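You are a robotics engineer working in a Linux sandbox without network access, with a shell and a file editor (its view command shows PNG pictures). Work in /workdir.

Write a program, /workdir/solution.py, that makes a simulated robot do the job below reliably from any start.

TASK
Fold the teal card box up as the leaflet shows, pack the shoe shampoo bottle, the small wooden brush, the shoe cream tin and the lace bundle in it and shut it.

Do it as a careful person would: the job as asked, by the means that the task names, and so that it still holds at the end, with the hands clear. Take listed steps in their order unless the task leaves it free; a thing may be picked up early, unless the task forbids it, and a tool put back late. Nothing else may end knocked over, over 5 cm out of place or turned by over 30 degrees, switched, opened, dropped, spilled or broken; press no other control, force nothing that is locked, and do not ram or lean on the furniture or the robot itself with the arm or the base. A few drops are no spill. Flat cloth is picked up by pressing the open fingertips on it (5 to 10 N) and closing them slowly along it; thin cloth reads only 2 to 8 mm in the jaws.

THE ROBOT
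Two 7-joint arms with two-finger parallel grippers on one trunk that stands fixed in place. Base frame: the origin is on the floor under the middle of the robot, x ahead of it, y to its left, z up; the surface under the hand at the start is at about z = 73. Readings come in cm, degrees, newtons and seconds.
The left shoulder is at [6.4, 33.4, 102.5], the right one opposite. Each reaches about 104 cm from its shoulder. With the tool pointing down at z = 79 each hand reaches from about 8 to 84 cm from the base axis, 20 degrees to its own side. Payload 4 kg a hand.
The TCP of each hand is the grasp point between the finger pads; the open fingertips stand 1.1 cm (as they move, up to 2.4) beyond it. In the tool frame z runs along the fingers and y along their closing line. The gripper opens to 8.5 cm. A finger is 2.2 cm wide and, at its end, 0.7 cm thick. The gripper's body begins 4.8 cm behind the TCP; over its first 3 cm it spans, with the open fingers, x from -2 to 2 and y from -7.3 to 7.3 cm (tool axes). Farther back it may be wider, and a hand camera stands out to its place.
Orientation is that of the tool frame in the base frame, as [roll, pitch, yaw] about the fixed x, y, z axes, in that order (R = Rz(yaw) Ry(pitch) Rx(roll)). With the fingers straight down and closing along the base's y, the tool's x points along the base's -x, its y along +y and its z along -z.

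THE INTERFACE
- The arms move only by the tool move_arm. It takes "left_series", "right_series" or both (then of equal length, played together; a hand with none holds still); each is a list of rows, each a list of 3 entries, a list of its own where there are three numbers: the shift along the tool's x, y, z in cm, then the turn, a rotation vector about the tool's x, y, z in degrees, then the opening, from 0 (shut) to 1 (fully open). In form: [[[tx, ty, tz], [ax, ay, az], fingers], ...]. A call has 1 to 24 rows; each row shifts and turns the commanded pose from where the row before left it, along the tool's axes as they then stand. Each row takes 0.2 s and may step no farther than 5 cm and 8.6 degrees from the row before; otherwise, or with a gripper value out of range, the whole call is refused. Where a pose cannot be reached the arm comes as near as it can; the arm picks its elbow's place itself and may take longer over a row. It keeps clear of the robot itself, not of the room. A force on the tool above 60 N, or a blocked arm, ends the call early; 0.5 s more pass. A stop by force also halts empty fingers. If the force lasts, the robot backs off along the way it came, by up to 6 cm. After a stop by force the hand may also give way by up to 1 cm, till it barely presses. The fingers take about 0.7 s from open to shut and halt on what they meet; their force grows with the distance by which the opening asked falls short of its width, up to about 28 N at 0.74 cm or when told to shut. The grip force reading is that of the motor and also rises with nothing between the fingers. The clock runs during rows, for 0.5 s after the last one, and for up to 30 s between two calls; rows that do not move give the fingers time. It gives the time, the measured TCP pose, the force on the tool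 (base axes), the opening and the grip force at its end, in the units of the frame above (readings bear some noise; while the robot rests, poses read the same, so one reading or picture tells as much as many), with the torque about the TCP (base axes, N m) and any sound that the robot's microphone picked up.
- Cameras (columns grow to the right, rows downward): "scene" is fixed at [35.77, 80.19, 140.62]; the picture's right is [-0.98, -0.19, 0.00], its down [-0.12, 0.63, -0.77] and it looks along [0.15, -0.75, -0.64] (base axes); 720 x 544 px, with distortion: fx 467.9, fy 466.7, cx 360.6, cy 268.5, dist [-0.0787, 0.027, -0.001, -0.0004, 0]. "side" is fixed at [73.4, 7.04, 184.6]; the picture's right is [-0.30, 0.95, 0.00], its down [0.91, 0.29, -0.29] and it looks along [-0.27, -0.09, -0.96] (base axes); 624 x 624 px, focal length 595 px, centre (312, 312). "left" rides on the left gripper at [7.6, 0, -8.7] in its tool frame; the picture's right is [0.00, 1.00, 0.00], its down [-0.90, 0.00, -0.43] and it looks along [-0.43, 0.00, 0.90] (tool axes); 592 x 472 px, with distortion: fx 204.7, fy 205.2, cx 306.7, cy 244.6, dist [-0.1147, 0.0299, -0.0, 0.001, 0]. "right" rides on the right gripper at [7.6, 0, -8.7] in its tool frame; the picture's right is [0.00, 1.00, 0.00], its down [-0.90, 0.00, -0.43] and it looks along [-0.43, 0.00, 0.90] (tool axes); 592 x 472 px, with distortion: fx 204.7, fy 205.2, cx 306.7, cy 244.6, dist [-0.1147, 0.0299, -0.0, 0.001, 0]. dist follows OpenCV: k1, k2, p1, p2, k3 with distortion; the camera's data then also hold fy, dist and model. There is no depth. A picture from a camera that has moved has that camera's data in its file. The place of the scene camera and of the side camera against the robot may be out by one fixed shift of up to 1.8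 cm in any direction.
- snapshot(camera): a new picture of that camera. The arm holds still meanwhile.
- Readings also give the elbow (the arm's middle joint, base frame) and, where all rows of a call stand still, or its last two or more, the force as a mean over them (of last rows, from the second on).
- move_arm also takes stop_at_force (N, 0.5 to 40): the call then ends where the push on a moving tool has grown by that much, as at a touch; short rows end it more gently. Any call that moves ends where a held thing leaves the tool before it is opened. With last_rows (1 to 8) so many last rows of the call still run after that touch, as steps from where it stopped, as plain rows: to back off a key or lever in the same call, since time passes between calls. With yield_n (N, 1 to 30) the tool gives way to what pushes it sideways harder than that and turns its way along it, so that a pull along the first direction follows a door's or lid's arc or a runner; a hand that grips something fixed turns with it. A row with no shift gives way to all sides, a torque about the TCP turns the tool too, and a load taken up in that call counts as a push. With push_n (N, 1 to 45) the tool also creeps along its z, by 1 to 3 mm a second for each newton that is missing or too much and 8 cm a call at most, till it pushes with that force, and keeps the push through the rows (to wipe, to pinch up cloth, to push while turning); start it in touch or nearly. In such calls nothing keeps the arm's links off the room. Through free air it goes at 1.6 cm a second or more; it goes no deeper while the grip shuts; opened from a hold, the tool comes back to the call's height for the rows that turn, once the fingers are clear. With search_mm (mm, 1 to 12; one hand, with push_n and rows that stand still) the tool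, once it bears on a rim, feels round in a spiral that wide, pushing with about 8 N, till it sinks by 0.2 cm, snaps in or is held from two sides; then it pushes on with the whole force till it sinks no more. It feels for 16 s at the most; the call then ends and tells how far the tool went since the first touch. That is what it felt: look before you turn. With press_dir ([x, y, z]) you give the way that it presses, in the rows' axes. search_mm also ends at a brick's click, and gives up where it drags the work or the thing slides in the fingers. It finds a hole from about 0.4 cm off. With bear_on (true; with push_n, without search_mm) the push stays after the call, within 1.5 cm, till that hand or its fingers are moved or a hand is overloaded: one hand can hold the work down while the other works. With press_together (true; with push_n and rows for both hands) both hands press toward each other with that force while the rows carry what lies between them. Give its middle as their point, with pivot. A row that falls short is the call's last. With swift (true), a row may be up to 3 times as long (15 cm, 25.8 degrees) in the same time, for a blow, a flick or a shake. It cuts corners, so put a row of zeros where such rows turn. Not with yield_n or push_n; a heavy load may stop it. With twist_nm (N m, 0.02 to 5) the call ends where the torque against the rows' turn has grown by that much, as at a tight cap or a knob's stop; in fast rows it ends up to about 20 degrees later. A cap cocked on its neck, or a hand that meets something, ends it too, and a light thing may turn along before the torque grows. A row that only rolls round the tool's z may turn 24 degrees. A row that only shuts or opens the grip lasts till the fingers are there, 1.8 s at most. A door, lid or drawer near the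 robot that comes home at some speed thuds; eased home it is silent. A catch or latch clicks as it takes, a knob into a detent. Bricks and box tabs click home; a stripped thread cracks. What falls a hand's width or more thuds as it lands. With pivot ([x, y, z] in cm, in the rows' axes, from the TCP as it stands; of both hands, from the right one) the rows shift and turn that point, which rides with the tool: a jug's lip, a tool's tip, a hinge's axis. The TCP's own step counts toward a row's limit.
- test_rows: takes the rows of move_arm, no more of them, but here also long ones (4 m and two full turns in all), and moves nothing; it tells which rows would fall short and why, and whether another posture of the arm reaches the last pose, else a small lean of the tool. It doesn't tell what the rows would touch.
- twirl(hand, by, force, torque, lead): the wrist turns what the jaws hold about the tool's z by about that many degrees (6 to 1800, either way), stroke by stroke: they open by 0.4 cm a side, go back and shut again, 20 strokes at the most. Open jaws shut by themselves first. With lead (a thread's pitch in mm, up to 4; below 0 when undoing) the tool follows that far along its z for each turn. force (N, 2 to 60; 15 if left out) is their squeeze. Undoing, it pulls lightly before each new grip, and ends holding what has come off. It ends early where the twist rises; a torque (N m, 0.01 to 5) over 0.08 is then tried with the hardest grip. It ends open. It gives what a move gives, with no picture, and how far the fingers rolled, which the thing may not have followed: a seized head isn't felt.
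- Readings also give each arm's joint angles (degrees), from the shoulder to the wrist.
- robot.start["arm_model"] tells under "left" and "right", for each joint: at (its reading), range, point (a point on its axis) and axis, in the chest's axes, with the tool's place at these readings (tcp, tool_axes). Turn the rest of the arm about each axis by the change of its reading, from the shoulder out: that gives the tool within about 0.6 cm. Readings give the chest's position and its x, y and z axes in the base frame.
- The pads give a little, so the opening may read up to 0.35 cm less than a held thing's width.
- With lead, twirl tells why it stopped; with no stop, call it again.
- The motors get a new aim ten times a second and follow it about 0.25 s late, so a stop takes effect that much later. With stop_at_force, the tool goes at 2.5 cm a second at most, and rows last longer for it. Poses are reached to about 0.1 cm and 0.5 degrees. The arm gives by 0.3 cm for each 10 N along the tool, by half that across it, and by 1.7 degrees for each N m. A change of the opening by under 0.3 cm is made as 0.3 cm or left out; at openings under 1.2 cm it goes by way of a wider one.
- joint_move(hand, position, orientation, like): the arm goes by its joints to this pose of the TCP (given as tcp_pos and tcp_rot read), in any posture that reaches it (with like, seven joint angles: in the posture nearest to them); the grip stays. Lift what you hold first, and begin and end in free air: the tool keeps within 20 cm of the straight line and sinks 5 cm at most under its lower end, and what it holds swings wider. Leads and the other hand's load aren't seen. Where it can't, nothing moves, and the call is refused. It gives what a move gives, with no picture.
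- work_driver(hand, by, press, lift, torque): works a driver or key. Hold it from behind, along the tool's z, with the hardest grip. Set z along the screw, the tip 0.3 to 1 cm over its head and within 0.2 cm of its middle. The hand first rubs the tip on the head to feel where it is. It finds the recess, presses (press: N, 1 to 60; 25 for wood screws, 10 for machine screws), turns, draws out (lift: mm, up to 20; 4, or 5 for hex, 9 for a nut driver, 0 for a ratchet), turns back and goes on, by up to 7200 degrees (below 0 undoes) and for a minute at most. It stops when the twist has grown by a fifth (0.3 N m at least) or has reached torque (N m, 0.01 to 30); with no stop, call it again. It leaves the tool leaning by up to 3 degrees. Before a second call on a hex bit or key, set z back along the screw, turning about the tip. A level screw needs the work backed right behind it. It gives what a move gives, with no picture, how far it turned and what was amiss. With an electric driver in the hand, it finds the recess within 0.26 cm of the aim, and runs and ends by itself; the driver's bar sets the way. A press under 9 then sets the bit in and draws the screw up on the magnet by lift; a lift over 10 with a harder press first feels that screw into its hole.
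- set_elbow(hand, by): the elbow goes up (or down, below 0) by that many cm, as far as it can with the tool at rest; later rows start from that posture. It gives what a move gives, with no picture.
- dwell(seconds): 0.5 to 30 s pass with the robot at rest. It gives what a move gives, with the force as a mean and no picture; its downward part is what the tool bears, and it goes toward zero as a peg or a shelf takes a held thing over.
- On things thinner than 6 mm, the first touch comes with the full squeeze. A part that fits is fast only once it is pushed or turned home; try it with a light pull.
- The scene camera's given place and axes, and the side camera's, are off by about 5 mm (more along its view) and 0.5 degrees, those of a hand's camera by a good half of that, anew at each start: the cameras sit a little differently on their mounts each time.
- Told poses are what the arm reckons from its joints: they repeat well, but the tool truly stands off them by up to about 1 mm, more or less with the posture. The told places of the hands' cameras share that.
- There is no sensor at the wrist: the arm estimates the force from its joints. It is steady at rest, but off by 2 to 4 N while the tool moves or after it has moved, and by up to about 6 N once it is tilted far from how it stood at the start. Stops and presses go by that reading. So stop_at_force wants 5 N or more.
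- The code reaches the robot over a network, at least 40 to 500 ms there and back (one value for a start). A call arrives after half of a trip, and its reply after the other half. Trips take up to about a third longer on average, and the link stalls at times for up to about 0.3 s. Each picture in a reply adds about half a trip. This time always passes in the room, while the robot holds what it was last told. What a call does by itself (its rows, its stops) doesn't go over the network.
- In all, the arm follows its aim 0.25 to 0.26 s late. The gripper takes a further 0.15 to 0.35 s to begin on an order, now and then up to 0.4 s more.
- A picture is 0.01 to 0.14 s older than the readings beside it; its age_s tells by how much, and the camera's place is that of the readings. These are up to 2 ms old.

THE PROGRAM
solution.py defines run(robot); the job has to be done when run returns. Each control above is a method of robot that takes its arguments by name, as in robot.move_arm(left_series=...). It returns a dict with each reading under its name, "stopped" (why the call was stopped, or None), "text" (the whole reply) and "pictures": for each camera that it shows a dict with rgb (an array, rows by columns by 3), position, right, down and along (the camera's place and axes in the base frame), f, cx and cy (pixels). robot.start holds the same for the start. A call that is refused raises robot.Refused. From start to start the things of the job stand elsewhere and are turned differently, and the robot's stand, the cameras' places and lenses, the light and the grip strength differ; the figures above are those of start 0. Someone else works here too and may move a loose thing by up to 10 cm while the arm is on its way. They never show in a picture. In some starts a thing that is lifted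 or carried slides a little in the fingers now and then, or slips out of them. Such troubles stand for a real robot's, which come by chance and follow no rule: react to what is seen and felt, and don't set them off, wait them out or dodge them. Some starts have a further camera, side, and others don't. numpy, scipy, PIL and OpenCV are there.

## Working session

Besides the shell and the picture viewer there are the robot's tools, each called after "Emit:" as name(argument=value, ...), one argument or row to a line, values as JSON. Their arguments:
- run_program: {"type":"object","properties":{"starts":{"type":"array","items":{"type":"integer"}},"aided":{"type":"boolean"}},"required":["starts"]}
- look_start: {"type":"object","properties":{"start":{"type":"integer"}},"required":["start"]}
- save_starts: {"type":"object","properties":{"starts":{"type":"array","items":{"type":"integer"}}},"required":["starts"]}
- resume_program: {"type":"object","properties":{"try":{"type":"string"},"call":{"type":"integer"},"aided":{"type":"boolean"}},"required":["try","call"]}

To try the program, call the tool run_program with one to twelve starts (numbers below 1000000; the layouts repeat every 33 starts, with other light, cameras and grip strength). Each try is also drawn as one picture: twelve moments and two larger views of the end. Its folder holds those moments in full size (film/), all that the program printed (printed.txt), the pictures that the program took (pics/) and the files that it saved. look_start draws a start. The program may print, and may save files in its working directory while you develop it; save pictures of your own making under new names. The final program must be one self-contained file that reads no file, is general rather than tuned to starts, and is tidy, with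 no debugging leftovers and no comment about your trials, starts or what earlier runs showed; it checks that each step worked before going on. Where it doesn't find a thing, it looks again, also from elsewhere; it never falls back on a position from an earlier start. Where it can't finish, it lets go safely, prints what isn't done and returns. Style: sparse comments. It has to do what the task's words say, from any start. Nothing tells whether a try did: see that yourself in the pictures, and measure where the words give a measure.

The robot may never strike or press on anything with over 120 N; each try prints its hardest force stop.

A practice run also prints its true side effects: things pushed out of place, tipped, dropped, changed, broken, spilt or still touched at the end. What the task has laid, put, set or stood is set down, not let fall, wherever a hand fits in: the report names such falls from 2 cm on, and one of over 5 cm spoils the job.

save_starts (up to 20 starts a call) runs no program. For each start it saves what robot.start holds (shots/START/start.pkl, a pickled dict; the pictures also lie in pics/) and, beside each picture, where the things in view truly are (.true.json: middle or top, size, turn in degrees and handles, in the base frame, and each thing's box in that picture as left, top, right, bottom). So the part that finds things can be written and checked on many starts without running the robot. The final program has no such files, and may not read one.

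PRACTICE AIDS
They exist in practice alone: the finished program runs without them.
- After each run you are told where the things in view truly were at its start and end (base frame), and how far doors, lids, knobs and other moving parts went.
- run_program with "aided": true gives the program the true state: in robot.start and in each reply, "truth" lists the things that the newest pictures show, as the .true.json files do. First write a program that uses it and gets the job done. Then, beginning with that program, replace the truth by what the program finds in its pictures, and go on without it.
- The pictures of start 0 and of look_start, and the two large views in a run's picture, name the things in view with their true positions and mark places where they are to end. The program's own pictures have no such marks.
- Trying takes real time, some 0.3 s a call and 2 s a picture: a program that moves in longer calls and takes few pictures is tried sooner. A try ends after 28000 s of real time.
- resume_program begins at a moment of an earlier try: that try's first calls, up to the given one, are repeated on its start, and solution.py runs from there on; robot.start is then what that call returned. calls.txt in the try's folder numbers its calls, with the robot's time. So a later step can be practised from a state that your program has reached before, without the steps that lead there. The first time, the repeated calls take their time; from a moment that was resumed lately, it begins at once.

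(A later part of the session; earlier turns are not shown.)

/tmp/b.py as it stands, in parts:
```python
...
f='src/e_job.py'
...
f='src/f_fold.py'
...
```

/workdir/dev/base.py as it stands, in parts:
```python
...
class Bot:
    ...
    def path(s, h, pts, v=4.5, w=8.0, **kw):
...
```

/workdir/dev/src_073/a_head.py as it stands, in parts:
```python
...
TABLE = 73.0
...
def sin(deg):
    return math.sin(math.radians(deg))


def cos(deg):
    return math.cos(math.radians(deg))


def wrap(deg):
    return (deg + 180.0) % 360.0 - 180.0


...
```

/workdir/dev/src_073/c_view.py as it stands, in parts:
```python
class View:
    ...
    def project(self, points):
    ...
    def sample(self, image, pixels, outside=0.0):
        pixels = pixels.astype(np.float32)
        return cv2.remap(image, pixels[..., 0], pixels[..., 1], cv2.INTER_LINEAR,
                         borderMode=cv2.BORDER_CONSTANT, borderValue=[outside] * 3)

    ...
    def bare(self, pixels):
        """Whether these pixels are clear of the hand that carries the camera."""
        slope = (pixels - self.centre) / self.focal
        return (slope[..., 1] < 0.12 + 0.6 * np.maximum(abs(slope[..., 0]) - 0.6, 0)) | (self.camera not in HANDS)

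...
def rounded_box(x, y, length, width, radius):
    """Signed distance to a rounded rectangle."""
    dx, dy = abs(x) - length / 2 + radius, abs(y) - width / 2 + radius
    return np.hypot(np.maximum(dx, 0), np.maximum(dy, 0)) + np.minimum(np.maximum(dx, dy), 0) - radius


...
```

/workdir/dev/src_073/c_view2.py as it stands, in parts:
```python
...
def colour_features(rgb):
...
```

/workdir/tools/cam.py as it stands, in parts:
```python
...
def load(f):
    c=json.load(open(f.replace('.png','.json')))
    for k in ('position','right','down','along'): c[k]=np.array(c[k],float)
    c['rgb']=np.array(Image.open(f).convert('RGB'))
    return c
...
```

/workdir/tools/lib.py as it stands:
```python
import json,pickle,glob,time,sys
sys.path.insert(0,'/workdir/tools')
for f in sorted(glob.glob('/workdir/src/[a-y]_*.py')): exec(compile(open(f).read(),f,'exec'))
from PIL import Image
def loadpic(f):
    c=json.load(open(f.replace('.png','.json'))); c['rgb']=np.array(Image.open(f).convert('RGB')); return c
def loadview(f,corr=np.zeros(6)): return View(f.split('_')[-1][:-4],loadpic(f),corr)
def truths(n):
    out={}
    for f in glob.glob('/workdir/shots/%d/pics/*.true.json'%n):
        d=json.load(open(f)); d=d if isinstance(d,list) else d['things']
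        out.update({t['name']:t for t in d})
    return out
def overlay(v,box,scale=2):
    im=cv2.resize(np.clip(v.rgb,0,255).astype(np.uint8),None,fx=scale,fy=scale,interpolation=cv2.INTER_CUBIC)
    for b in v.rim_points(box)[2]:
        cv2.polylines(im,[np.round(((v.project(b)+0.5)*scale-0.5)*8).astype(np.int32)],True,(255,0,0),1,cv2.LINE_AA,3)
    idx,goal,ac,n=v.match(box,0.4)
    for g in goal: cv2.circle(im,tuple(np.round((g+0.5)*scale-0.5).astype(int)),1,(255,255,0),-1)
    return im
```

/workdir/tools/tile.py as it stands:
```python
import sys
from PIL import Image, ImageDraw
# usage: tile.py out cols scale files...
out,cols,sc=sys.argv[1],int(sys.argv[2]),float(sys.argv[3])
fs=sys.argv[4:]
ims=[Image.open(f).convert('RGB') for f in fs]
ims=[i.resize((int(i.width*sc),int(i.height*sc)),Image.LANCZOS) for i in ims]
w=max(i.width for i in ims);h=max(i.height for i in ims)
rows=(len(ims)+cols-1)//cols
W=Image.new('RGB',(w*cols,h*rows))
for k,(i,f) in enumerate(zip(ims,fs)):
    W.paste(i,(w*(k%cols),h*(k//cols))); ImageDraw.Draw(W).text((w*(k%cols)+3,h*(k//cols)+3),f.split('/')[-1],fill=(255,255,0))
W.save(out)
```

```bash
cd /workdir; cat src/a_head.py src/b_card.py src/d_arms.py; cat src/z_run.py
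```

```text
"""Folds the teal card box, packs the four goods in it and shuts it."""
import math
import re
from contextlib import suppress
from functools import partial

import cv2
import numpy as np
from scipy.spatial.transform import Rotation

HANDS = ('left', 'right')
OTHER = {'left': 'right', 'right': 'left'}
SHOULDER = {'left': np.array([6.4, 33.4, 102.5]), 'right': np.array([6.4, -33.4, 102.5])}
FOLDED, STRETCHED = 25.4, 70.8
FULL = 8.5
TABLE = 73.0
UP = np.array([0.0, 0.0, 1.0])


class Trouble(Exception):
    pass


def sin(deg):
    return math.sin(math.radians(deg))


def cos(deg):
    return math.cos(math.radians(deg))


def wrap(deg):
    return (deg + 180.0) % 360.0 - 180.0


def turn(vector):
    return Rotation.from_rotvec(np.asarray(vector, float), degrees=True).as_matrix()


def rotvec(matrix):
    return Rotation.from_matrix(matrix).as_rotvec(degrees=True)


def way(deg):
    return np.array([cos(deg), sin(deg), 0.0])


class Frame:
    """Level axes on the table."""

    def __init__(self, x, y, yaw):
        self.origin = np.array([x, y, TABLE], float)
        self.yaw = float(yaw)
        self.axes = turn([0, 0, yaw])

    def point(self, *p):
        return self.origin + self.axes @ np.array(p, float)

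    def local(self, p):
        return (np.asarray(p, float) - self.origin) @ self.axes

    def pose(self, tip, heading, lean=(0.0, 0.0), width=0.0):
        return Pose(self.point(*tip), heading + self.yaw, self.axes[:2, :2] @ np.array(lean, float), width)

    def at(self, x, y, yaw):
        return Frame(*self.point(x, y, 0)[:2], self.yaw + yaw)


# The blank in its own axes: x across it, y from the front wall to the lid.
CARD = 0.3


class Panel:
    def __init__(self, parent, hinge, outward, outline):
        self.parent, self.outward = parent, outward
        self.hinge = np.array([*hinge, CARD / 2])
        corners = np.array(outline, float)
        if cv2.contourArea(corners.astype(np.float32), True) < 0:
            corners = corners[::-1]
        rim, out = [], []
        for a, b in zip(corners, np.roll(corners, -1, 0)):
            length = np.linalg.norm(b - a)
            count = max(1, round(length / 0.8))
            rim += [a + (b - a) * (i + 0.5) / count for i in range(count)]
            out += [[(b - a)[1] / length, -(b - a)[0] / length, 0.0]] * count
        self.rim = np.c_[rim, np.full(len(rim), CARD / 2)]
        self.out = np.array(out)
        self.border = np.array([[*(a + (b - a) * k / 4), CARD / 2]
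                                for a, b in zip(corners, np.roll(corners, -1, 0)) for k in range(4)])
        low, high = corners.min(0), corners.max(0)
        count = np.maximum(np.round((high - low) / 2.8), 1).astype(int)
        grid = (np.stack(np.meshgrid(*map(np.arange, count)), -1).reshape(-1, 2) + 0.5) * (high - low) / count + low
        inside = [p for p in grid if cv2.pointPolygonTest(corners.astype(np.float32), tuple(p), False) > 0]
        self.inside = np.c_[inside, np.full(len(inside), CARD / 2)]


def mirrored(half):
    return half + [(-x, y) for x, y in reversed(half)]


def cut_panels():
    panels = {
        'floor': Panel(None, (0, 0), 0, mirrored([(10.15, -9.16), (10.15, 9.15)])),
        'front': Panel('floor', (0, -9.16), -90, mirrored([(10.15, -9.16), (10.15, -14.97)])),
        'top': Panel('front', (0, -14.97), -90, mirrored([(9.8, -14.97), (9.8, -15.65)])),
        'inner': Panel('top', (0, -15.65), -90, mirrored(
            [(9.8, -15.65), (9.5, -21.35), (7.3, -21.35), (7.1, -21.68), (4.1, -21.68), (3.9, -21.35)])),
        'back': Panel('floor', (0, 9.15), 90, mirrored([(10.15, 9.15), (10.15, 14.96)])),
        'lid': Panel('back', (0, 14.96), 90, mirrored([(9.7, 14.96), (9.7, 32.25)])),
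        'flap': Panel('lid', (0, 32.25), 90, mirrored([(9.25, 32.25), (8.1, 37.5)]))}
    wing = [(9.7, 15.6), (11.4, 16.3), (12.6, 17.5), (13.8, 19.3), (14.8, 21.3), (14.8, 29.8), (9.7, 31.8)]
    ear = [(10.4, 8.82), (15.85, 8.82), (15.85, 12.8), (14.8, 14.85), (10.4, 14.85)]
    for s in (1, -1):
        panels['side', s] = Panel('floor', (s * 10.15, 0), 90 - s * 90,
                                  [(s * x, y) for x, y in ((10.15, -8.82), (15.95, -8.82), (15.95, 8.82), (10.15, 8.82))])
        panels['wing', s] = Panel('lid', (s * 9.7, 25.5), 90 - s * 90, [(s * x, y) for x, y in wing])
        for e in (1, -1):
            panels['ear', s, e] = Panel(('side', s), (s * 13, e * 8.82), e * 90, [(s * x, e * y) for x, y in ear])
    return panels


PANELS = cut_panels()


class Box(Frame):
    """Where the blank lies and how far each panel is folded up."""

    def __init__(self, x, y, yaw, folds=None):
        super().__init__(x, y, yaw)
        self.folds = dict(folds or dict.fromkeys(PANELS, 0.0))

    def moved(self, x, y, yaw):
        return Box(x, y, yaw, self.folds)

    def crease(self, name):
        """Axes on a panel's crease, with x pointing out along the flat panel."""
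        return self.at(*PANELS[name].hinge[:2], PANELS[name].outward)

    def placed(self):
        """For each panel the rotation and shift from the flat blank to the base frame."""
        out = {None: (self.axes, self.origin)}
        for name, panel in PANELS.items():
            axes, shift = out[panel.parent]
            if self.folds[name]:
                fold = turn(way(panel.outward - 90) * self.folds[name])
                axes, shift = axes @ fold, shift + axes @ (panel.hinge - fold @ panel.hinge)
            out[name] = axes, shift
        del out[None]
        return out

    def points(self, kind):
        return np.vstack([getattr(PANELS[name], kind) @ axes.T + shift for name, (axes, shift) in self.placed().items()])


# Balls (x, y, z, radius in the tool's axes) that cover fingers, gripper, camera and wrist.
HULL = np.array([(0, 0, 1, 1.6), (0, 4, -3, 2.5), (0, -4, -3, 2.5), (0, 4.5, -7, 3), (0, -4.5, -7, 3), (0, 0, -10.5, 5.5),
                 (6.5, 0, -9.5, 3), (6, 0, -17, 4), (0, 0, -17, 4.8), (0, 0, -24, 4.8), (0, 0, -31, 5)])


def finger_reach(width):
    """How far the fingertips stand beyond the TCP at this opening."""
    return 2.36 - 1.26 * (max(width - 0.8, 0.0) / 7.7) ** 2.15


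def bearing(hand, point):
    return math.degrees(math.atan2(point[1] - SHOULDER[hand][1], point[0] - SHOULDER[hand][0]))


def distance(hand, point):
    return math.hypot(point[0] - SHOULDER[hand][0], point[1] - SHOULDER[hand][1])


class Pose:
    """A hand: the point between its fingertips, the heading of its camera, the lean of its wrist, its opening."""

    def __init__(self, tip, heading, lean=(0.0, 0.0), width=0.0):
        self.tip = np.array(tip, float)
        self.heading = float(heading)
        self.lean = np.array(lean, float)
        self.width = float(width)

    def but(self, **changes):
        return Pose(**{**vars(self), **changes})

    def raised(self, by):
        return self.but(tip=self.tip + UP * by)

    def above(self, height):
        return self.raised(max(TABLE + height - self.tip[2], 0))

    def axes(self):
        return turn([-self.lean[1], self.lean[0], 0]) @ turn([0, 0, self.heading]) @ np.diag([1.0, -1.0, -1.0])

    def tcp(self):
        return self.tip - self.axes()[:, 2] * finger_reach(self.width)

    def wrist(self):
        return self.tcp() - self.axes()[:, 2] * 31.0

    def stretch(self, hand):
        return np.linalg.norm(self.wrist() - SHOULDER[hand])

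    def reachable(self, hand):
        """The same pose, leaning toward the shoulder or away from it as far as the arm's reach calls for."""
        pose = self
        while not FOLDED < pose.stretch(hand) < STRETCHED and np.linalg.norm(pose.lean) < 65:
            pose = pose.but(lean=pose.lean + way(bearing(hand, self.tip))[:2] * (1 if pose.stretch(hand) < 50 else -1))
        return pose

    def hull(self, hand):
        """Middles and radii of balls round the hand and the forearm."""
        wrist, span = self.wrist(), min(self.stretch(hand), 73)
        along = (wrist - SHOULDER[hand]) / self.stretch(hand)
        up = UP - along * along[2]
        part = (42 ** 2 - 31.4 ** 2 + span ** 2) / (2 * span)
        elbow = SHOULDER[hand] + along * part + up / np.linalg.norm(up) * math.sqrt(max(42 ** 2 - part ** 2, 0))
        middles = np.vstack([HULL[:, :3] @ self.axes().T + self.tcp(), np.linspace(wrist, elbow, 5)[1:]])
        return middles, np.r_[HULL[:, 3], [5] * 4]

    def toward(self, goal, part):
        return Pose(*(a + (b - a) * part for a, b in zip(vars(self).values(), vars(goal).values())))


def gap(poses):
    (left, left_radii), (right, right_radii) = (poses[hand].hull(hand) for hand in HANDS)
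    return (np.linalg.norm(left[:, None] - right, axis=2) - left_radii[:, None] - right_radii).min()


def pressing(point, toward, lean, heading):
    """Shut fingers that lean toward a direction and touch the point with their lowest edge."""
    half = 1.1 * abs(cos(heading - toward)) + 0.55 * abs(sin(heading - toward))
    return Pose(point + UP * half * sin(lean), heading, lean * way(toward)[:2])


def overlook(point, heading, height):
    """A pose whose camera has the point in the free half of its picture."""
    return Pose(np.array([*point[:2], TABLE + height]) - way(heading) * 6, heading, width=FULL)


class Arms:
    """Moves the hands through absolute poses and keeps the commanded ones."""

    def __init__(self, robot):
        self.robot = robot
        self.read = dict(robot.start)
        self.aim = {}
        self.loaded = False
        self.clicks = 0
        for hand in HANDS:
            pose = self.actual(hand, min(self.width(hand), FULL))
            roll = self.read[hand + '_joint angles'][6]
            guess = bearing(hand, pose.tip) + (roll if hand == 'right' else -roll)
            self.aim[hand] = pose.but(heading=guess + wrap(pose.heading - guess))

    def actual(self, hand, width=None):
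        width = self.width(hand) if width is None else width
        axes = Rotation.from_euler('xyz', self.read[hand + '_tcp_rot'], degrees=True).as_matrix()
        back = -axes[:, 2]
        side = math.hypot(back[0], back[1])
        lean = back[:2] / max(side, 1e-9) * math.degrees(math.atan2(side, back[2]))
        flat = turn([lean[1], -lean[0], 0]) @ axes
        heading = math.degrees(math.atan2(flat[1, 0], flat[0, 0]))
        if hand in self.aim:
            heading = self.aim[hand].heading + wrap(heading - self.aim[hand].heading)
        return Pose(np.array(self.read[hand + '_tcp_pos']) + axes[:, 2] * finger_reach(width), heading, lean, width)

    def force(self, hand):
        return np.array(self.read[hand + '_wrist_force'], float)

    def width(self, hand):
        return self.read[hand + '_width']

    def steps(self, hand, poses, speed, last=None):
        out, last = [], last or self.aim[hand]
        for pose in poses:
            pose = pose.reachable(hand)
            middle = bearing(hand, pose.wrist())
            pose = pose.but(heading=middle + wrap(pose.heading - middle))
            swing = math.hypot(pose.heading - last.heading, np.linalg.norm(pose.lean - last.lean))
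            count = max(1, math.ceil(np.linalg.norm(pose.tip - last.tip) / (0.2 * speed) - 1e-6),
                        math.ceil(np.linalg.norm(pose.tcp() - last.tcp()) / 4.5), math.ceil(swing / 7.5))
            while any(self.too_long(last.toward(pose, i / count), last.toward(pose, (i + 1) / count)) for i in range(count)):
                count += 1
            out += [last.toward(pose, (i + 1) / count) for i in range(count)]
            last = pose
        return out

    def too_long(self, last, pose):
        shift, swing, _ = self.row(last, pose)
        return np.linalg.norm(shift) > 4.9 or np.linalg.norm(swing) > 8.5

    @staticmethod
    def row(last, pose):
        axes = last.axes()
        return [(axes.T @ (pose.tcp() - last.tcp())).tolist(), rotvec(axes.T @ pose.axes()).tolist(),
                float(np.clip(pose.width / FULL, 0, 1))]

    def take(self, reply):
        self.read.update(reply)
        self.clicks += sum(line.count('click') for line in reply['text'].splitlines() if line.startswith('heard'))

    def move(self, paths, speed=22.0, settle=0, **options):
        """Plays a list of poses for each hand, and raises Trouble where that is stopped or falls short."""
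        steps = {hand: self.steps(hand, poses, speed) for hand, poses in paths.items()}
        steps = {hand: s + s[-1:] * settle for hand, s in steps.items()}
        restarts = 0
        while any(steps.values()):
            count = min(max(map(len, steps.values())), 24)
            part = {hand: (s + s[-1:] * count)[:count] for hand, s in steps.items() if s}
            self.take(self.robot.move_arm(**options, **{
                hand + '_series': [self.row(*pair) for pair in zip([self.aim[hand]] + s, s)] for hand, s in part.items()}))
            text, stopped = self.read['text'], self.read['stopped']
            reason = stopped or next((line for line in text.splitlines() if 'out of reach' in line), None)
            self.aim.update({hand: s[-1] for hand, s in part.items()})
            if not reason:
                steps = {hand: s[count:] for hand, s in steps.items()}
                continue
            steps = {hand: steps.get(hand) or [self.aim[hand]] for hand in HANDS}
            self.resync(HANDS if stopped else part)
            # Card that is meant to slide in the jaws counts as a lost load, too.
            row = re.search(r'stopped in row (\d+).*held thing left', text)
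            if self.loaded or not row or restarts > 5:
                raise Trouble(reason)
            restarts += 1
            steps = {hand: self.steps(hand, s[min(int(row.group(1)), len(s)) - 1:], speed) for hand, s in steps.items()}

    def resync(self, hands):
        self.aim.update({hand: self.actual(hand, self.aim[hand].width) for hand in hands})

    def go(self, hand, *poses, **options):
        self.move({hand: list(poses)}, **options)

    def plan(self, stages, height):
        """The paths for these goals, one stage after the other, and how near the arms come on them."""
        now, paths, least = dict(self.aim), [], 99.0
        for goals in stages:
            paths.append({hand: [now[hand].above(height), goal.above(height), goal] for hand, goal in goals.items()})
            steps = {hand: self.steps(hand, poses, 22, now[hand]) for hand, poses in paths[-1].items()}
            for i in range(max(map(len, steps.values()))):
                now.update({hand: s[min(i, len(s) - 1)] for hand, s in steps.items()})
                least = min(least, gap(now))
        return paths, least

    def travel(self, goals, height=10.0, settle=1):
        """Takes each hand up, across and down to its goal, in an order that keeps the arms apart."""
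        singly = [{hand: goal} for hand, goal in goals.items()]
        orders = [[goals], singly, singly[::-1]]
        for hand, y in (('right', -22), ('left', 22)):
            aside = self.aim[hand].above(height)
            if hand in goals or not (self.loaded or self.aim[hand].tip[2] < TABLE + 5):
                orders.append([{hand: aside.but(tip=aside.tip + (0, y, 0))}, *sorted(singly, key=lambda goal: hand in goal)])
        needed = min(2.5, gap(self.aim), gap({**self.aim, **goals}) if len(goals) > 1 else 2.5) - 0.2
        plans = []
        for order in orders:
            plans.append(self.plan(order, height))
            if plans[-1][1] > needed:
                break
        for paths in max(plans, key=lambda plan: plan[1])[0]:
            self.move(paths, settle=settle)
        off = [hand for hand, goal in goals.items() if np.linalg.norm(self.actual(hand, goal.width).tip - goal.tip) > 0.6]
        if off and settle:
            self.wait(0.6)
            self.resync(off)
            self.move({hand: [goals[hand]] for hand in off}, settle=1)

    def wait(self, seconds):
        self.take(self.robot.dwell(seconds=seconds))

    def swing_elbow(self, hand, low, high):
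        """Keeps the elbow a little outward: the upper arm's roll drifts, and inward the arms get in each other's way."""
        pose, goal = self.aim[hand], (low + high) / 2
        if low < self.read[hand + '_joint angles'][2] < high or pose.tip[2] < TABLE + 9:
            return
        for _ in range(4):
            joints = np.array(self.read[hand + '_joint angles'])
            if abs(goal - joints[2]) < 8:
                return
            like = joints + np.clip(goal - joints[2], -40, 40) * np.array([0.6, 0, 1, 0, -0.55, 0, 0.5])
            try:
                self.take(self.robot.joint_move(
                    hand=hand, position=pose.tcp().tolist(), like=like.tolist(),
                    orientation=Rotation.from_matrix(pose.axes()).as_euler('xyz', degrees=True).tolist()))
            except self.robot.Refused:
                return
            if self.read['stopped']:
                self.resync(HANDS)
                return

    def picture(self, camera):
        return self.robot.snapshot(camera=camera)['pictures'][camera]


def run(robot):
    job = Packer(robot)
    left = {'find the blank and the tray': job.survey, 'fold the box up': job.fold,
            'pack the goods': job.fill, 'shut the lid': job.close}
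    try:
        for name, stage in list(left.items()):
            stage()
            del left[name]
    except (Trouble, robot.Refused) as trouble:
        print(f'Stopped: {trouble}. Not done: {", ".join(left)}.')
    finally:
        job.leave()
```

```bash
cd /workdir; P=runs/073_start227/pics; python3 tools/tile.py view/a.png 2 1.0 $P/005_right.png $P/010_right.png $P/015_right.png $P/020_right.png $P/000_scene.png $P/000_side.png; head -30 runs/073_start227/calls.txt | cut -c1-150
cat > tools/traytest.py <<'E'
exec(open('/workdir/tools/lib.py').read())
import inspect
def scores(views):
    step = 0.4
    x, y = np.meshgrid(np.arange(15, 105, step), np.arange(-70, 20, step))
    total = weight = 0
    for view in views:
        pixels = view.project(np.stack([x, y, np.full(x.shape, TABLE + 1)], -1))
        known = (view.sample(view.rgb, pixels).sum(2) > 170) * view.bare(pixels) * (view.sample(view.teal, pixels) < 0.1)
        total = total + known * np.clip((view.sample(view.warm, pixels) - 0.17) / 0.08, -1, 1)
        weight = weight + known
    wood = (total / np.maximum(weight, 1)).astype(np.float32)
    u, v = np.meshgrid(*[np.arange(-45, 46) * step] * 2)
    best = []
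    for yaw in range(0, 180, 4):
        depth = rounded_box(u * cos(yaw) + v * sin(yaw), v * cos(yaw) - u * sin(yaw), 27.5, 12.5, 1.5)
        outer, inner = abs(depth - 1.2) < 0.8, abs(depth + 0.9) < 0.6
        score = cv2.filter2D(wood, -1, (outer / outer.sum() - inner / inner.sum()).astype(np.float32), borderType=cv2.BORDER_CONSTANT)
        best.append((score.max(), x.flat[score.argmax()], y.flat[score.argmax()], yaw))
    return max(best), wood
if __name__=='__main__':
    for d in sorted(glob.glob('/workdir/runs/07[3]_*')+glob.glob('/workdir/runs/064_*')+glob.glob('/workdir/runs/052_*')):
        fs=sorted(glob.glob(d+'/pics/*_right.png'))[1:3]
        vs=[loadview(f) for f in fs]
        b,w=scores(vs); b1,w1=scores(vs[:1])
        print(d[-12:],np.round(b,2),np.round(b1,2), [f[-13:-10] for f in sorted(glob.glob(d+'/pics/*_right.png'))[1:6]])
        if '227' in d: cv2.imwrite('/workdir/view/w.png',cv2.resize(((np.hstack([w,w1])+1)*127).astype(np.uint8),None,fx=3,fy=3))
E
python3 tools/traytest.py
```

```text
1 6.3 s move_arm
2 7.9 s move_arm
3 8.0 s snapshot
4 8.2 s snapshot
5 13.7 s move_arm
6 15.1 s move_arm
7 15.2 s snapshot
8 15.3 s snapshot
9 22.1 s move_arm
10 23.5 s move_arm
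11 23.6 s snapshot
12 23.8 s snapshot
13 29.3 s move_arm
14 30.7 s move_arm
15 30.8 s snapshot
16 31.0 s snapshot
17 34.6 s joint_move
18 35.8 s joint_move
19 39.8 s move_arm
20 39.9 s snapshot
21 40.1 s snapshot
22 41.2 s move_arm
23 42.7 s move_arm
24 47.3 s move_arm
25 48.7 s move_arm
26 48.8 s snapshot
27 49.0 s snapshot
28 50.9 s joint_move
29 53.3 s joint_move
30 57.5 s move_arm
052_start153 [  1.68  64.6  -22.8    8.  ] [  1.7  64.6 -22.8   8. ] ['005', '010', '018', '025', '028']
/052_start73 [  1.33  61.8  -34.8  124.  ] [  1.33  61.8  -34.8  124.  ] ['005', '010', '018', '025', '028']
/052_start75 [  1.54  65.4  -29.2  116.  ] [  1.54  65.4  -29.2  116.  ] ['005', '010', '015', '023', '026']
/052_start77 [  1.48  57.   -30.8   52.  ] [  1.51  57.   -30.8   52.  ] ['005', '010', '018', '025', '028']
/052_start80 [  1.52  62.6  -24.4   88.  ] [  1.52  62.6  -24.4   88.  ] ['009', '014', '019', '027', '162']
/052_start82 [  1.5  67.  -27.6  12. ] [  1.52  67.   -27.6   12.  ] ['005', '010', '018', '025', '028']
064_start215 [  1.67  62.2  -26.   164.  ] [  1.77  62.2  -26.   164.  ] ['005', '010', '014', '021', '319']
064_start216 [  1.42  67.4  -28.8   32.  ] [  1.51  67.4  -28.8   32.  ] ['005', '010', '017', '024', '028']
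064_start217 [  1.45  63.8  -30.8  100.  ] [  1.49  63.8  -30.8  100.  ] ['005', '010', '017', '024', '027']
064_start220 [  1.17  65.8  -41.6  100.  ] [  1.19  65.8  -41.6  100.  ] ['005', '010', '017', '024', '324']
064_start221 [  1.61  70.6  -24.8   88.  ] [  1.61  70.6  -24.8   88.  ] ['005', '010', '016', '024', '027']
064_start222 [  1.46  63.4  -29.6  164.  ] [  1.46  63.4  -29.6  164.  ] ['005', '010', '018', '025', '028']
073_start223 [  1.63  59.4  -20.8    0.  ] [  1.64  59.4  -20.8    0.  ] ['005', '010', '015', '023', '027']
073_start224 [  1.4  63.4 -34.  164. ] [  1.45  63.4  -34.   164.  ] ['005', '010', '018', '025', '348']
073_start227 [  0.95  56.6  -40.8  172.  ] [  0.9  56.6 -40.8 172. ] ['005', '010', '015', '020', '027']
073_start228 [  1.53  68.6  -30.4   72.  ] [  1.56  68.6  -30.4   72.  ] ['005', '010', '018', '025', '029']
073_start229 [  1.58  67.   -29.2   36.  ] [  1.58  67.   -29.2   36.  ] ['005', '010', '018', '025', '028']
073_start230 [  1.31  65.8  -37.2   16.  ] [  1.31  66.2  -36.8   16.  ] ['005', '010', '018', '025', '028']
```

View /workdir/view/a.png

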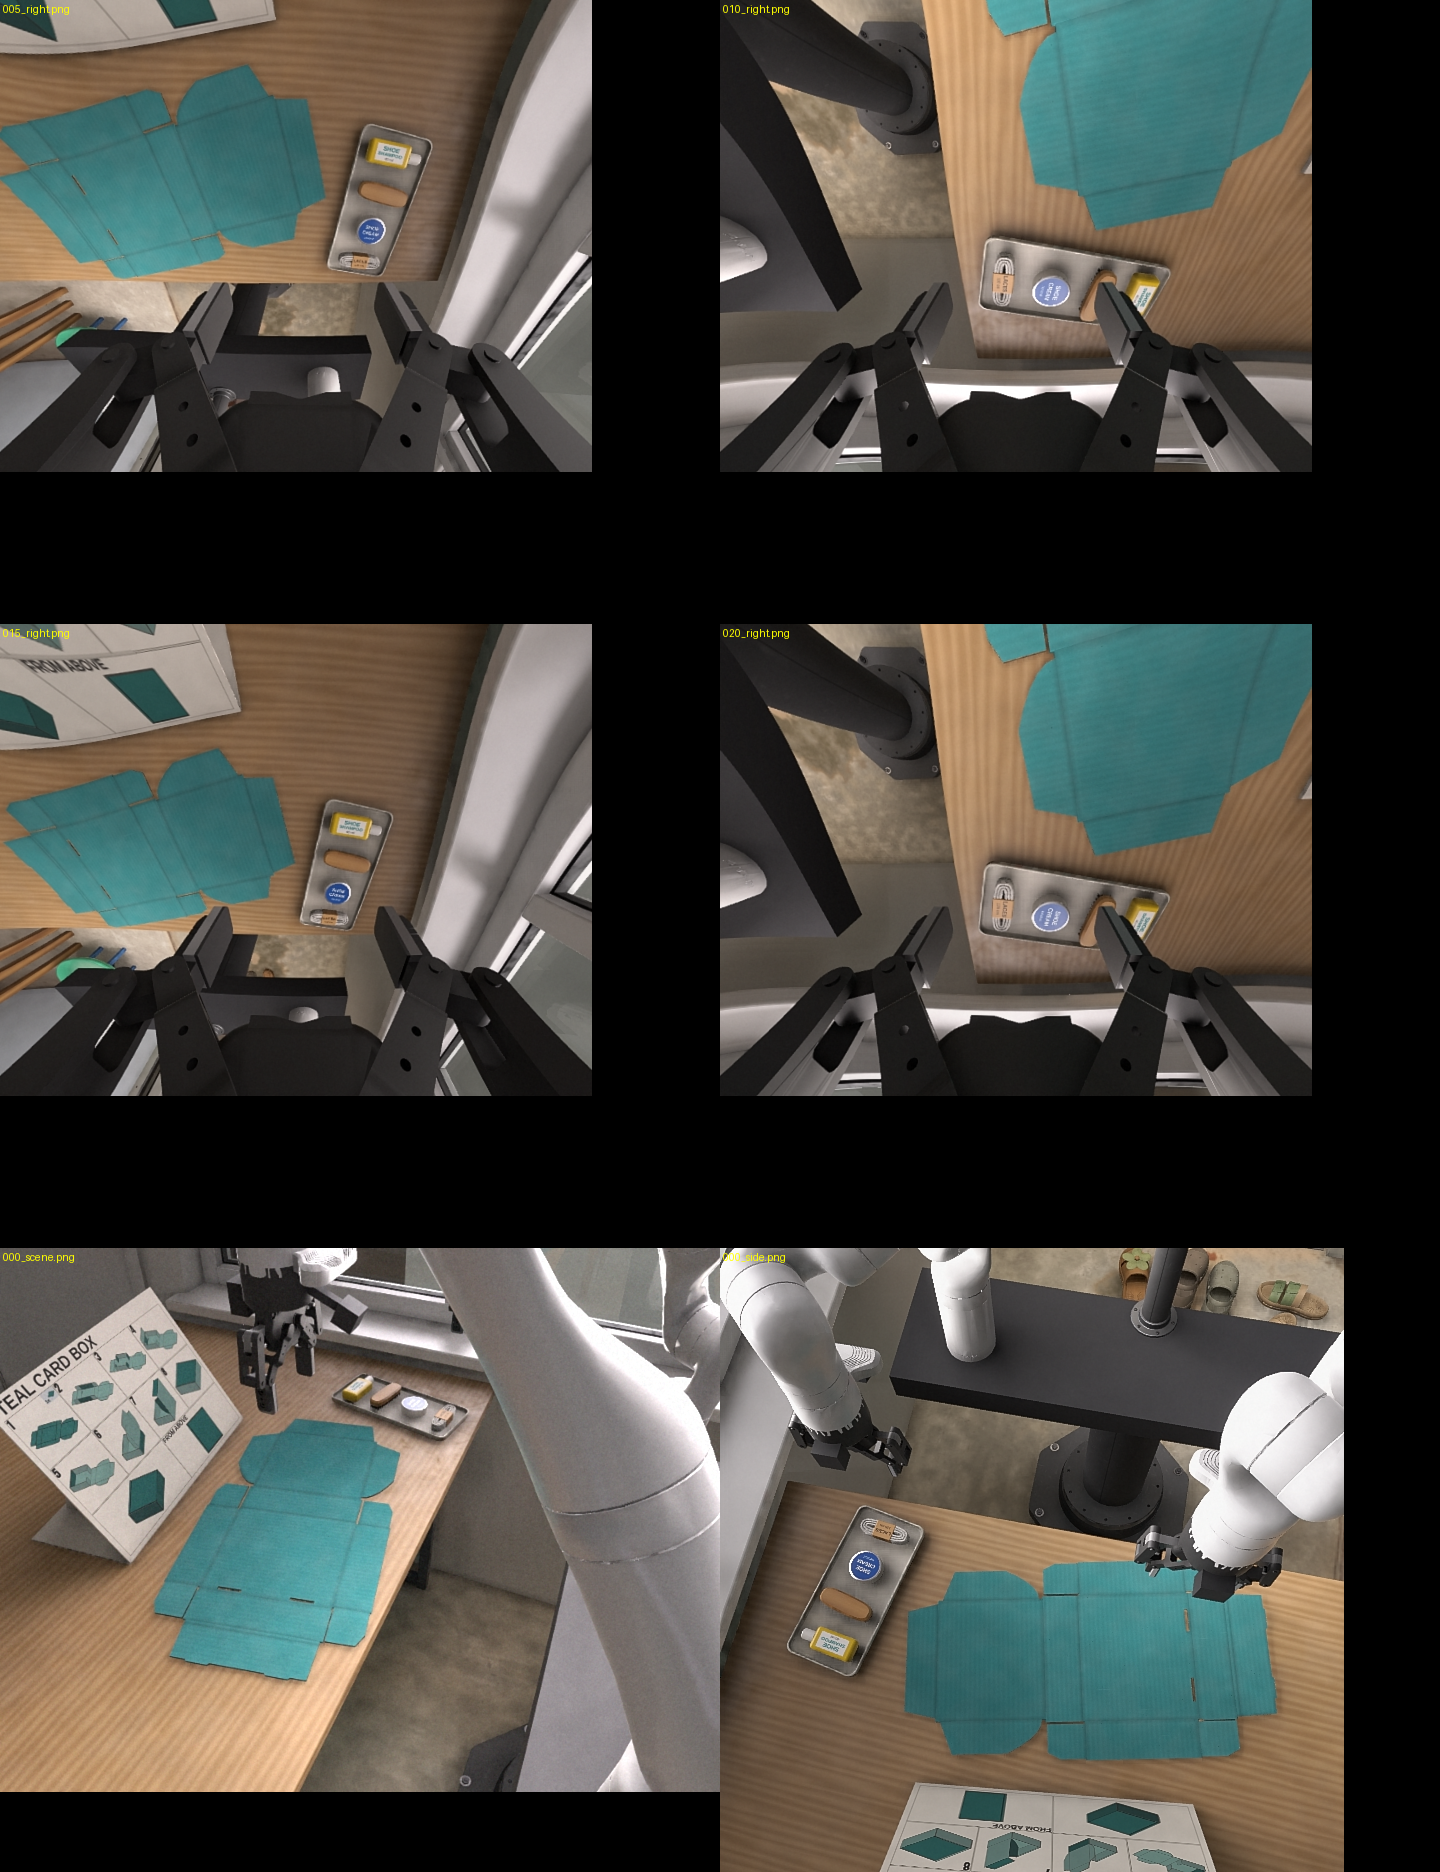

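```bash
cd /workdir; cat > tools/traydata.py <<'E'
exec(open('/workdir/tools/lib.py').read())
import os,re
def tray_truth(n):
    T=truths(n%33)
    return T
def surveys():
    out={}
    for d in sorted(glob.glob('/workdir/runs/*_start*')):
        run=int(os.path.basename(d)[:3]); n=int(d.split('start')[1])
        fs=sorted(glob.glob(d+'/pics/*_right.png'))
        fs=[f for f in fs if not os.path.basename(f).startswith('000')]
        if len(fs)<2 or int(os.path.basename(fs[0]).split('_')[0])>12: continue
        c=json.load(open(fs[0].replace('.png','.json')))
        if abs(c['position'][1]+28)<3 and c['position'][2]>105: out[n]=fs
    return out
E
python3 - <<'E'
exec(open('/workdir/tools/traydata.py').read())
S=surveys(); print(len(S),sorted(S)); print(sorted({n%33 for n in S}))
print(truths(29).keys()); 
for n in range(33):
    T=truths(n); k=[k for k in T if 'tray' in k]; print(n,[(np.round(T[a]['centre'],1).tolist(),T[a].get('yaw')) for a in k], end=' ')
    print([(np.round(T[a]['centre'][:2],0).tolist()) for a in T if 'leaf' in a])
sys.path.insert(0,'/workdir/tools')
import traytest
fs=S[227]
print(traytest.scores([loadview(f) for f in fs[2:4]])[0], traytest.scores([loadview(f) for f in fs[2:3]])[0])
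E
```

```text
47 [0, 2, 3, 5, 8, 9, 11, 13, 15, 17, 20, 23, 27, 30, 35, 37, 38, 39, 40, 41, 46, 53, 60, 66, 70, 73, 75, 76, 77, 78, 80, 82, 87, 94, 153, 215, 216, 217, 220, 221, 222, 223, 224, 227, 228, 229, 230]
[0, 2, 3, 4, 5, 6, 7, 8, 9, 10, 11, 12, 13, 14, 15, 16, 17, 18, 19, 20, 21, 22, 23, 24, 25, 26, 27, 28, 29, 30, 31, 32]
dict_keys(['teal card box', 'shoe shampoo bottle', 'teal card box inside', 'small wooden brush', 'shoe cream tin', 'lace bundle', 'teal card box right side', 'teal card box right back ear', 'teal card box right front ear', 'cream goods tray', 'teal card box back wall', 'teal card box right lid wing', 'teal card box front wall', 'teal card box wall top', 'teal card box inner wall', 'teal card box lid'])
0 [([47.8, -39.8, 73.6], 122.0)] []
1 [([67.3, -17.8, 73.6], 71.0)] []
2 [([67.1, -21.2, 73.6], -59.0)] []
3 [([58.6, -30.6, 73.6], -92.0)] []
4 [([56.0, -22.6, 73.6], -178.0)] []
5 [([49.4, -29.1, 73.6], 68.0)] []
6 [([58.4, -26.4, 73.6], -102.0)] []
7 [([61.7, -34.8, 73.6], 33.0)] []
8 [([70.8, -25.0, 73.6], -96.0)] []
9 [([65.1, -29.2, 73.6], -154.0)] []
10 [] []
11 [([56.8, -30.9, 73.6], -37.0)] []
12 [] []
13 [([52.7, -20.0, 73.6], -100.0)] []
14 [([62.8, -24.0, 73.6], 178.0)] []
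15 [([48.9, -28.8, 73.6], -125.0)] []
16 [] []
17 [([62.0, -26.6, 73.6], -106.0)] []
18 [([67.4, -28.6, 73.6], 123.0)] []
19 [([63.9, -30.7, 73.6], 9.0)] []
20 [] []
21 [([64.4, -23.2, 73.6], -82.0)] []
22 [([65.9, -42.2, 73.6], 8.0)] []
23 [([70.3, -25.2, 73.6], -4.0)] []
24 [([62.9, -29.2, 73.6], -108.0)] []
25 [([59.5, -20.9, 73.6], 91.0)] []
26 [([63.2, -33.5, 73.6], 76.0)] []
27 [] []
28 [([65.7, -30.1, 73.6], -97.0)] []
29 [([56.4, -41.0, 73.6], -101.0)] []
30 [([68.1, -30.6, 73.6], 162.0)] []
31 [([66.5, -29.3, 73.6], -55.0)] []
32 [] []
(np.float32(1.0433017), np.float64(88.20000000000006), np.float64(-9.599999999999142), 96) (np.float32(1.0301862), np.float64(88.20000000000006), np.float64(-9.599999999999142), 96)
```

```bash
cd /workdir; cat > tools/traytest.py <<'E'
exec(open('/workdir/tools/traydata.py').read())
def maps(views):
    step = 0.4
    x, y = np.meshgrid(np.arange(15, 105, step), np.arange(-70, 20, step))
    total = weight = 0; col=[]
    for view in views:
        pixels = view.project(np.stack([x, y, np.full(x.shape, TABLE + 1)], -1))
        rgb=view.sample(view.rgb, pixels)
        known = (rgb.sum(2) > 170) * view.bare(pixels) * (view.sample(view.teal, pixels) < 0.1)
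        total = total + known * np.clip((view.sample(view.warm, pixels) - 0.17) / 0.08, -1, 1)
        weight = weight + known
        f=colour_features(rgb); col.append([f['yellow']*view.bare(pixels),f['blue']*view.bare(pixels)])
    col=np.max(col,0).astype(np.float32)
    wood = (total / np.maximum(weight, 1)).astype(np.float32)
    u, v = np.meshgrid(*[np.arange(-45, 46) * step] * 2)
    out = []
    for yaw in range(0, 180, 4):
        depth = rounded_box(u * cos(yaw) + v * sin(yaw), v * cos(yaw) - u * sin(yaw), 27.5, 12.5, 1.5)
        outer, inner = abs(depth - 1.2) < 0.8, abs(depth + 0.9) < 0.6
        F=lambda m,k: cv2.filter2D(m, -1, k.astype(np.float32), borderType=cv2.BORDER_CONSTANT)
        out.append([F(wood,outer / outer.sum() - inner / inner.sum()),*(F((c>0.6).astype(np.float32),(depth<0)*step**2) for c in col)])
    return x,y,np.array(out)
S=surveys()
for n,fs in sorted(S.items()):
  for k in ([0,2] if n==227 else [0]):
    vs=[loadview(f) for f in fs[k:k+2]]
    x,y,o=maps(vs)
    s=o[:,0]+0.5*np.minimum(o[:,1]/4,1)+0.5*np.minimum(o[:,2]/4,1)
    i=np.unravel_index(s.argmax(),s.shape); far=np.hypot(x-x[i[1:]],y-y[i[1:]])>26
    j=np.unravel_index((s*far).argmax(),s.shape)
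    T=truths(n%33).get('cream goods tray')
    err=np.round(np.array([x[i[1:]],y[i[1:]]])-T['centre'][:2],1) if T else None
    print(n,'best %.2f'%s[i],o[i[0],:,i[1],i[2]].round(1),'err',err,T and round(wrap(2*(i[0]*4-T['yaw']-90))/2),'| other %.2f'%s[j],o[j[0],:,j[1],j[2]].round(1),round(x[j[1:]]),round(y[j[1:]]))
E
python3 tools/traytest.py
```

```text
0 best 2.22 [ 1.2 10.9 16.2] err [ 0.4 -0.2] 0 | other 0.79 [ 0.8 -0.  -0. ] 38 -64
2 best 2.72 [ 1.7 17.6 12.8] err [0.3 0.4] 1 | other 0.51 [ 0.5 -0.   0. ] 93 5
3 best 1.98 [ 1.   8.6 19.4] err [ 0.  -0.2] -2 | other 0.54 [0.5 0.  0. ] 25 2
5 best 2.36 [ 1.4 13.1 17.8] err [ 0.  -0.1] 2 | other 0.60 [0.6 0.  0. ] 24 -10
8 best 2.33 [ 1.3 11.7 20.2] err [-0.6  0.6] 2 | other 0.78 [ 0.8  0.  -0. ] 97 -9
9 best 2.52 [ 1.5  9.1 18.4] err [-0.1  0. ] 0 | other 0.67 [ 0.7  0.  -0. ] 34 6
11 best 2.37 [ 1.4 11.8 18.7] err [0.2 0.1] -1 | other 0.65 [0.7 0.  0. ] 29 -4
13 best 2.70 [ 1.7 12.  14.1] err [-0.1  0. ] 2 | other 0.81 [ 0.8  0.  -0. ] 87 -12
15 best 2.32 [ 1.3  8.8 19.7] err [0.5 0. ] -1 | other 0.48 [ 0.5 -0.  -0. ] 53 -56
17 best 2.55 [ 1.5 12.5 18.1] err [ 0.6 -0.2] 0 | other 0.52 [ 0.5  0.  -0. ] 63 -56
20 best 2.48 [ 1.5 10.7 16.5] err None None | other 0.50 [ 0.5 -0.   0. ] 68 -55
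23 best 2.55 [ 1.6 10.6 17.4] err [-0.1  0. ] 2 | other 0.70 [ 0.7 -0.  -0. ] 39 6
27 best 1.82 [ 0.8  6.2 19.4] err None None | other 0.59 [0.6 0.  0. ] 99 -7
30 best 2.47 [ 1.5  6.6 17.1] err [-0.3  0.2] 0 | other 0.48 [0.5 0.  0. ] 41 -61
35 best 2.63 [ 1.6 16.5 17.8] err [ 0.3 -0.4] 1 | other 0.51 [ 0.5 -0.   0. ] 94 5
37 best 2.56 [ 1.6  7.8 18.1] err [0.6 0.2] 0 | other 0.60 [ 0.6 -0.   0. ] 82 5
38 best 2.48 [ 1.5 10.1 13.8] err [ 0.  -0.1] 2 | other 0.57 [ 0.6 -0.  -0. ] 47 -55
39 best 2.55 [ 1.5 12.2 13.8] err [-0.2  0. ] 0 | other 0.67 [0.7 0.  0. ] 34 -10
40 best 2.38 [ 1.4  9.1 13.3] err [-0.3 -0.4] 1 | other 0.59 [ 0.6  0.  -0. ] 95 0
41 best 2.67 [ 1.7 10.7 18.9] err [0.2 0.2] 2 | other 0.75 [ 0.8  0.  -0. ] 97 -9
46 best 2.71 [ 1.7 11.8  4.5] err [-0.1  0. ] 2 | other 0.81 [0.8 0.  0. ] 87 -12
53 best 2.43 [ 1.4 14.6 16.6] err None None | other 0.71 [0.7 0.  0. ] 69 -53
60 best 2.70 [ 1.7 10.2 16.2] err None None | other 0.79 [0.8 0.  0. ] 91 2
66 best 2.18 [ 1.2  6.4 16. ] err [ 0.4 -0.2] 0 | other 0.82 [0.8 0.  0. ] 79 -3
70 best 2.41 [ 1.4  4.6 16.2] err [-0.2  0.2] 0 | other 0.70 [ 0.7  0.  -0. ] 83 4
73 best 2.33 [ 1.3  6.7 19.4] err [0.1 0. ] 1 | other 0.60 [0.6 0.  0. ] 94 1
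75 best 2.54 [1.5 7.2 7.4] err [0.3 0. ] 0 | other 0.76 [ 0.8  0.  -0. ] 89 2
76 best 2.60 [ 1.6  8.2 21.3] err None None | other 0.76 [ 0.8  0.  -0. ] 87 2
77 best 2.48 [ 1.5  7.4 12.3] err [0.2 0.1] -1 | other 0.56 [0.6 0.  0. ] 85 4
78 best 2.55 [ 1.6  5.8 19.4] err None None | other 0.76 [ 0.8 -0.   0. ] 88 1
80 best 2.52 [1.5 9.3 4.6] err [-0.2 -0.4] 0 | other 0.69 [ 0.7 -0.   0. ] 99 4
82 best 2.50 [ 1.5  7.4 18.7] err None None | other 0.81 [ 0.8  0.  -0. ] 87 -2
87 best 2.71 [ 1.7  8.5 11.4] err [-0.2  0.4] 0 | other 0.81 [ 0.8  0.  -0. ] 91 1
94 best 2.41 [ 1.4 14.6 17. ] err [-0.3  0.1] 3 | other 0.57 [0.6 0.  0. ] 47 -55
153 best 2.68 [ 1.7 11.4 17.6] err [0.2 0.4] 0 | other 0.68 [ 0.7 -0.   0. ] 92 2
215 best 2.67 [ 1.7 11.8 18.1] err [0.2 0.6] 0 | other 0.52 [ 0.5  0.  -0. ] 72 -55
216 best 2.42 [ 1.4  5.1 17.8] err [ 0.  -0.2] -1 | other 0.56 [ 0.6  0.  -0. ] 90 2
217 best 2.45 [ 1.5  9.1 16.5] err [-0.1 -0.1] 1 | other 0.55 [ 0.5 -0.   0. ] 72 -56
220 best 2.17 [ 1.2 17.  17.1] err [-0.1  0.6] 2 | other 0.73 [0.7 0.  0. ] 48 -64
221 best 2.61 [ 1.6  9.3 17. ] err [0.3 0.4] 2 | other 0.82 [ 0.8 -0.   0. ] 92 -3
222 best 2.46 [ 1.5  8.6 18.6] err [ 0.5 -0.4] 2 | other 0.82 [ 0.8 -0.  -0. ] 82 2
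223 best 2.63 [ 1.6  9.9 19.5] err [-0.1  0.1] -1 | other 0.55 [0.5 0.  0. ] 21 6
224 best 2.40 [ 1.4  9.  17.3] err [ 0.2 -0.5] -2 | other 0.54 [ 0.5  0.  -0. ] 76 -63
227 best 1.95 [ 0.9  8.8 19.8] err [0.2 0.2] 3 | other 0.67 [0.7 0.  0. ] 89 -10
227 best 1.92 [0.9 9.  8.6] err [0.2 0.2] -1 | other 1.04 [1. 0. 0.] 88 -10
228 best 2.53 [ 1.5  8.3 19.5] err [0.5 0.2] 0 | other 0.58 [ 0.6  0.  -0. ] 89 4
229 best 2.58 [ 1.6  9.8 17.9] err [0.5 0.1] 1 | other 0.71 [ 0.7 -0.  -0. ] 94 -4
230 best 2.31 [ 1.3  7.7 13.6] err None None | other 0.73 [ 0.7 -0.  -0. ] 87 -9
```

```bash
cd /workdir; cat tools/ed.py; cat dev/final.sh dev/mk.py; ls dev; grep -l goods.pkl dev/*.py | head; 
```

```text
import re
def sub(f, old, new):
    s=open(f).read()
    assert s.count(old)==1, (f, s.count(old), old[:60])
    open(f,'w').write(s.replace(old,new))
def between(f, a, b, new):
    s=open(f).read(); i=s.index(a); j=s.index(b,i) if b else len(s)
    open(f,'w').write(s[:i]+new+s[j:])
#!/bin/bash
cd /workdir && cat src/*.py | grep -v "found.score = score" > solution.py && python3 -m py_compile solution.py && echo "final built: $(wc -l < solution.py) lines"
#!/usr/bin/env python3
"""mk.py main.py [run_folder call] -> solution.py with tracer"""
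import sys,glob,pickle,base64,py_compile
s=''.join(open(f).read() for f in sorted(glob.glob('/workdir/src/[a-y]_*.py')))
first,res=0,''
if len(sys.argv)>2:
    first=int(sys.argv[3]); res=base64.b64encode(pickle.dumps(pickle.load(open(glob.glob('/workdir/runs/%s*/states.pkl'%sys.argv[2])[0],'rb'))[first])).decode()
s+='FIRST=%d\nRESUME=%r\n'%(first,res)+open('/workdir/dev/trace.py').read()+open(sys.argv[1]).read()
open('/workdir/solution.py','w').write(s); py_compile.compile('/workdir/solution.py',doraise=True); print('built')
base.py
build.sh
core.py
dbg.py
e1.py
e10.py
e11.py
e12.py
e13.py
e2.py
e3.py
e4.py
e5.py
e6.py
e7.py
e8.py
e9.py
final.sh
inj.sh
m1.py
m2.py
m3.py
m4.py
mk.py
r.py
ridge.sh
src_052
src_064
src_073
src_ctx3
src_ctx5
src_ctx6
trace.py
```

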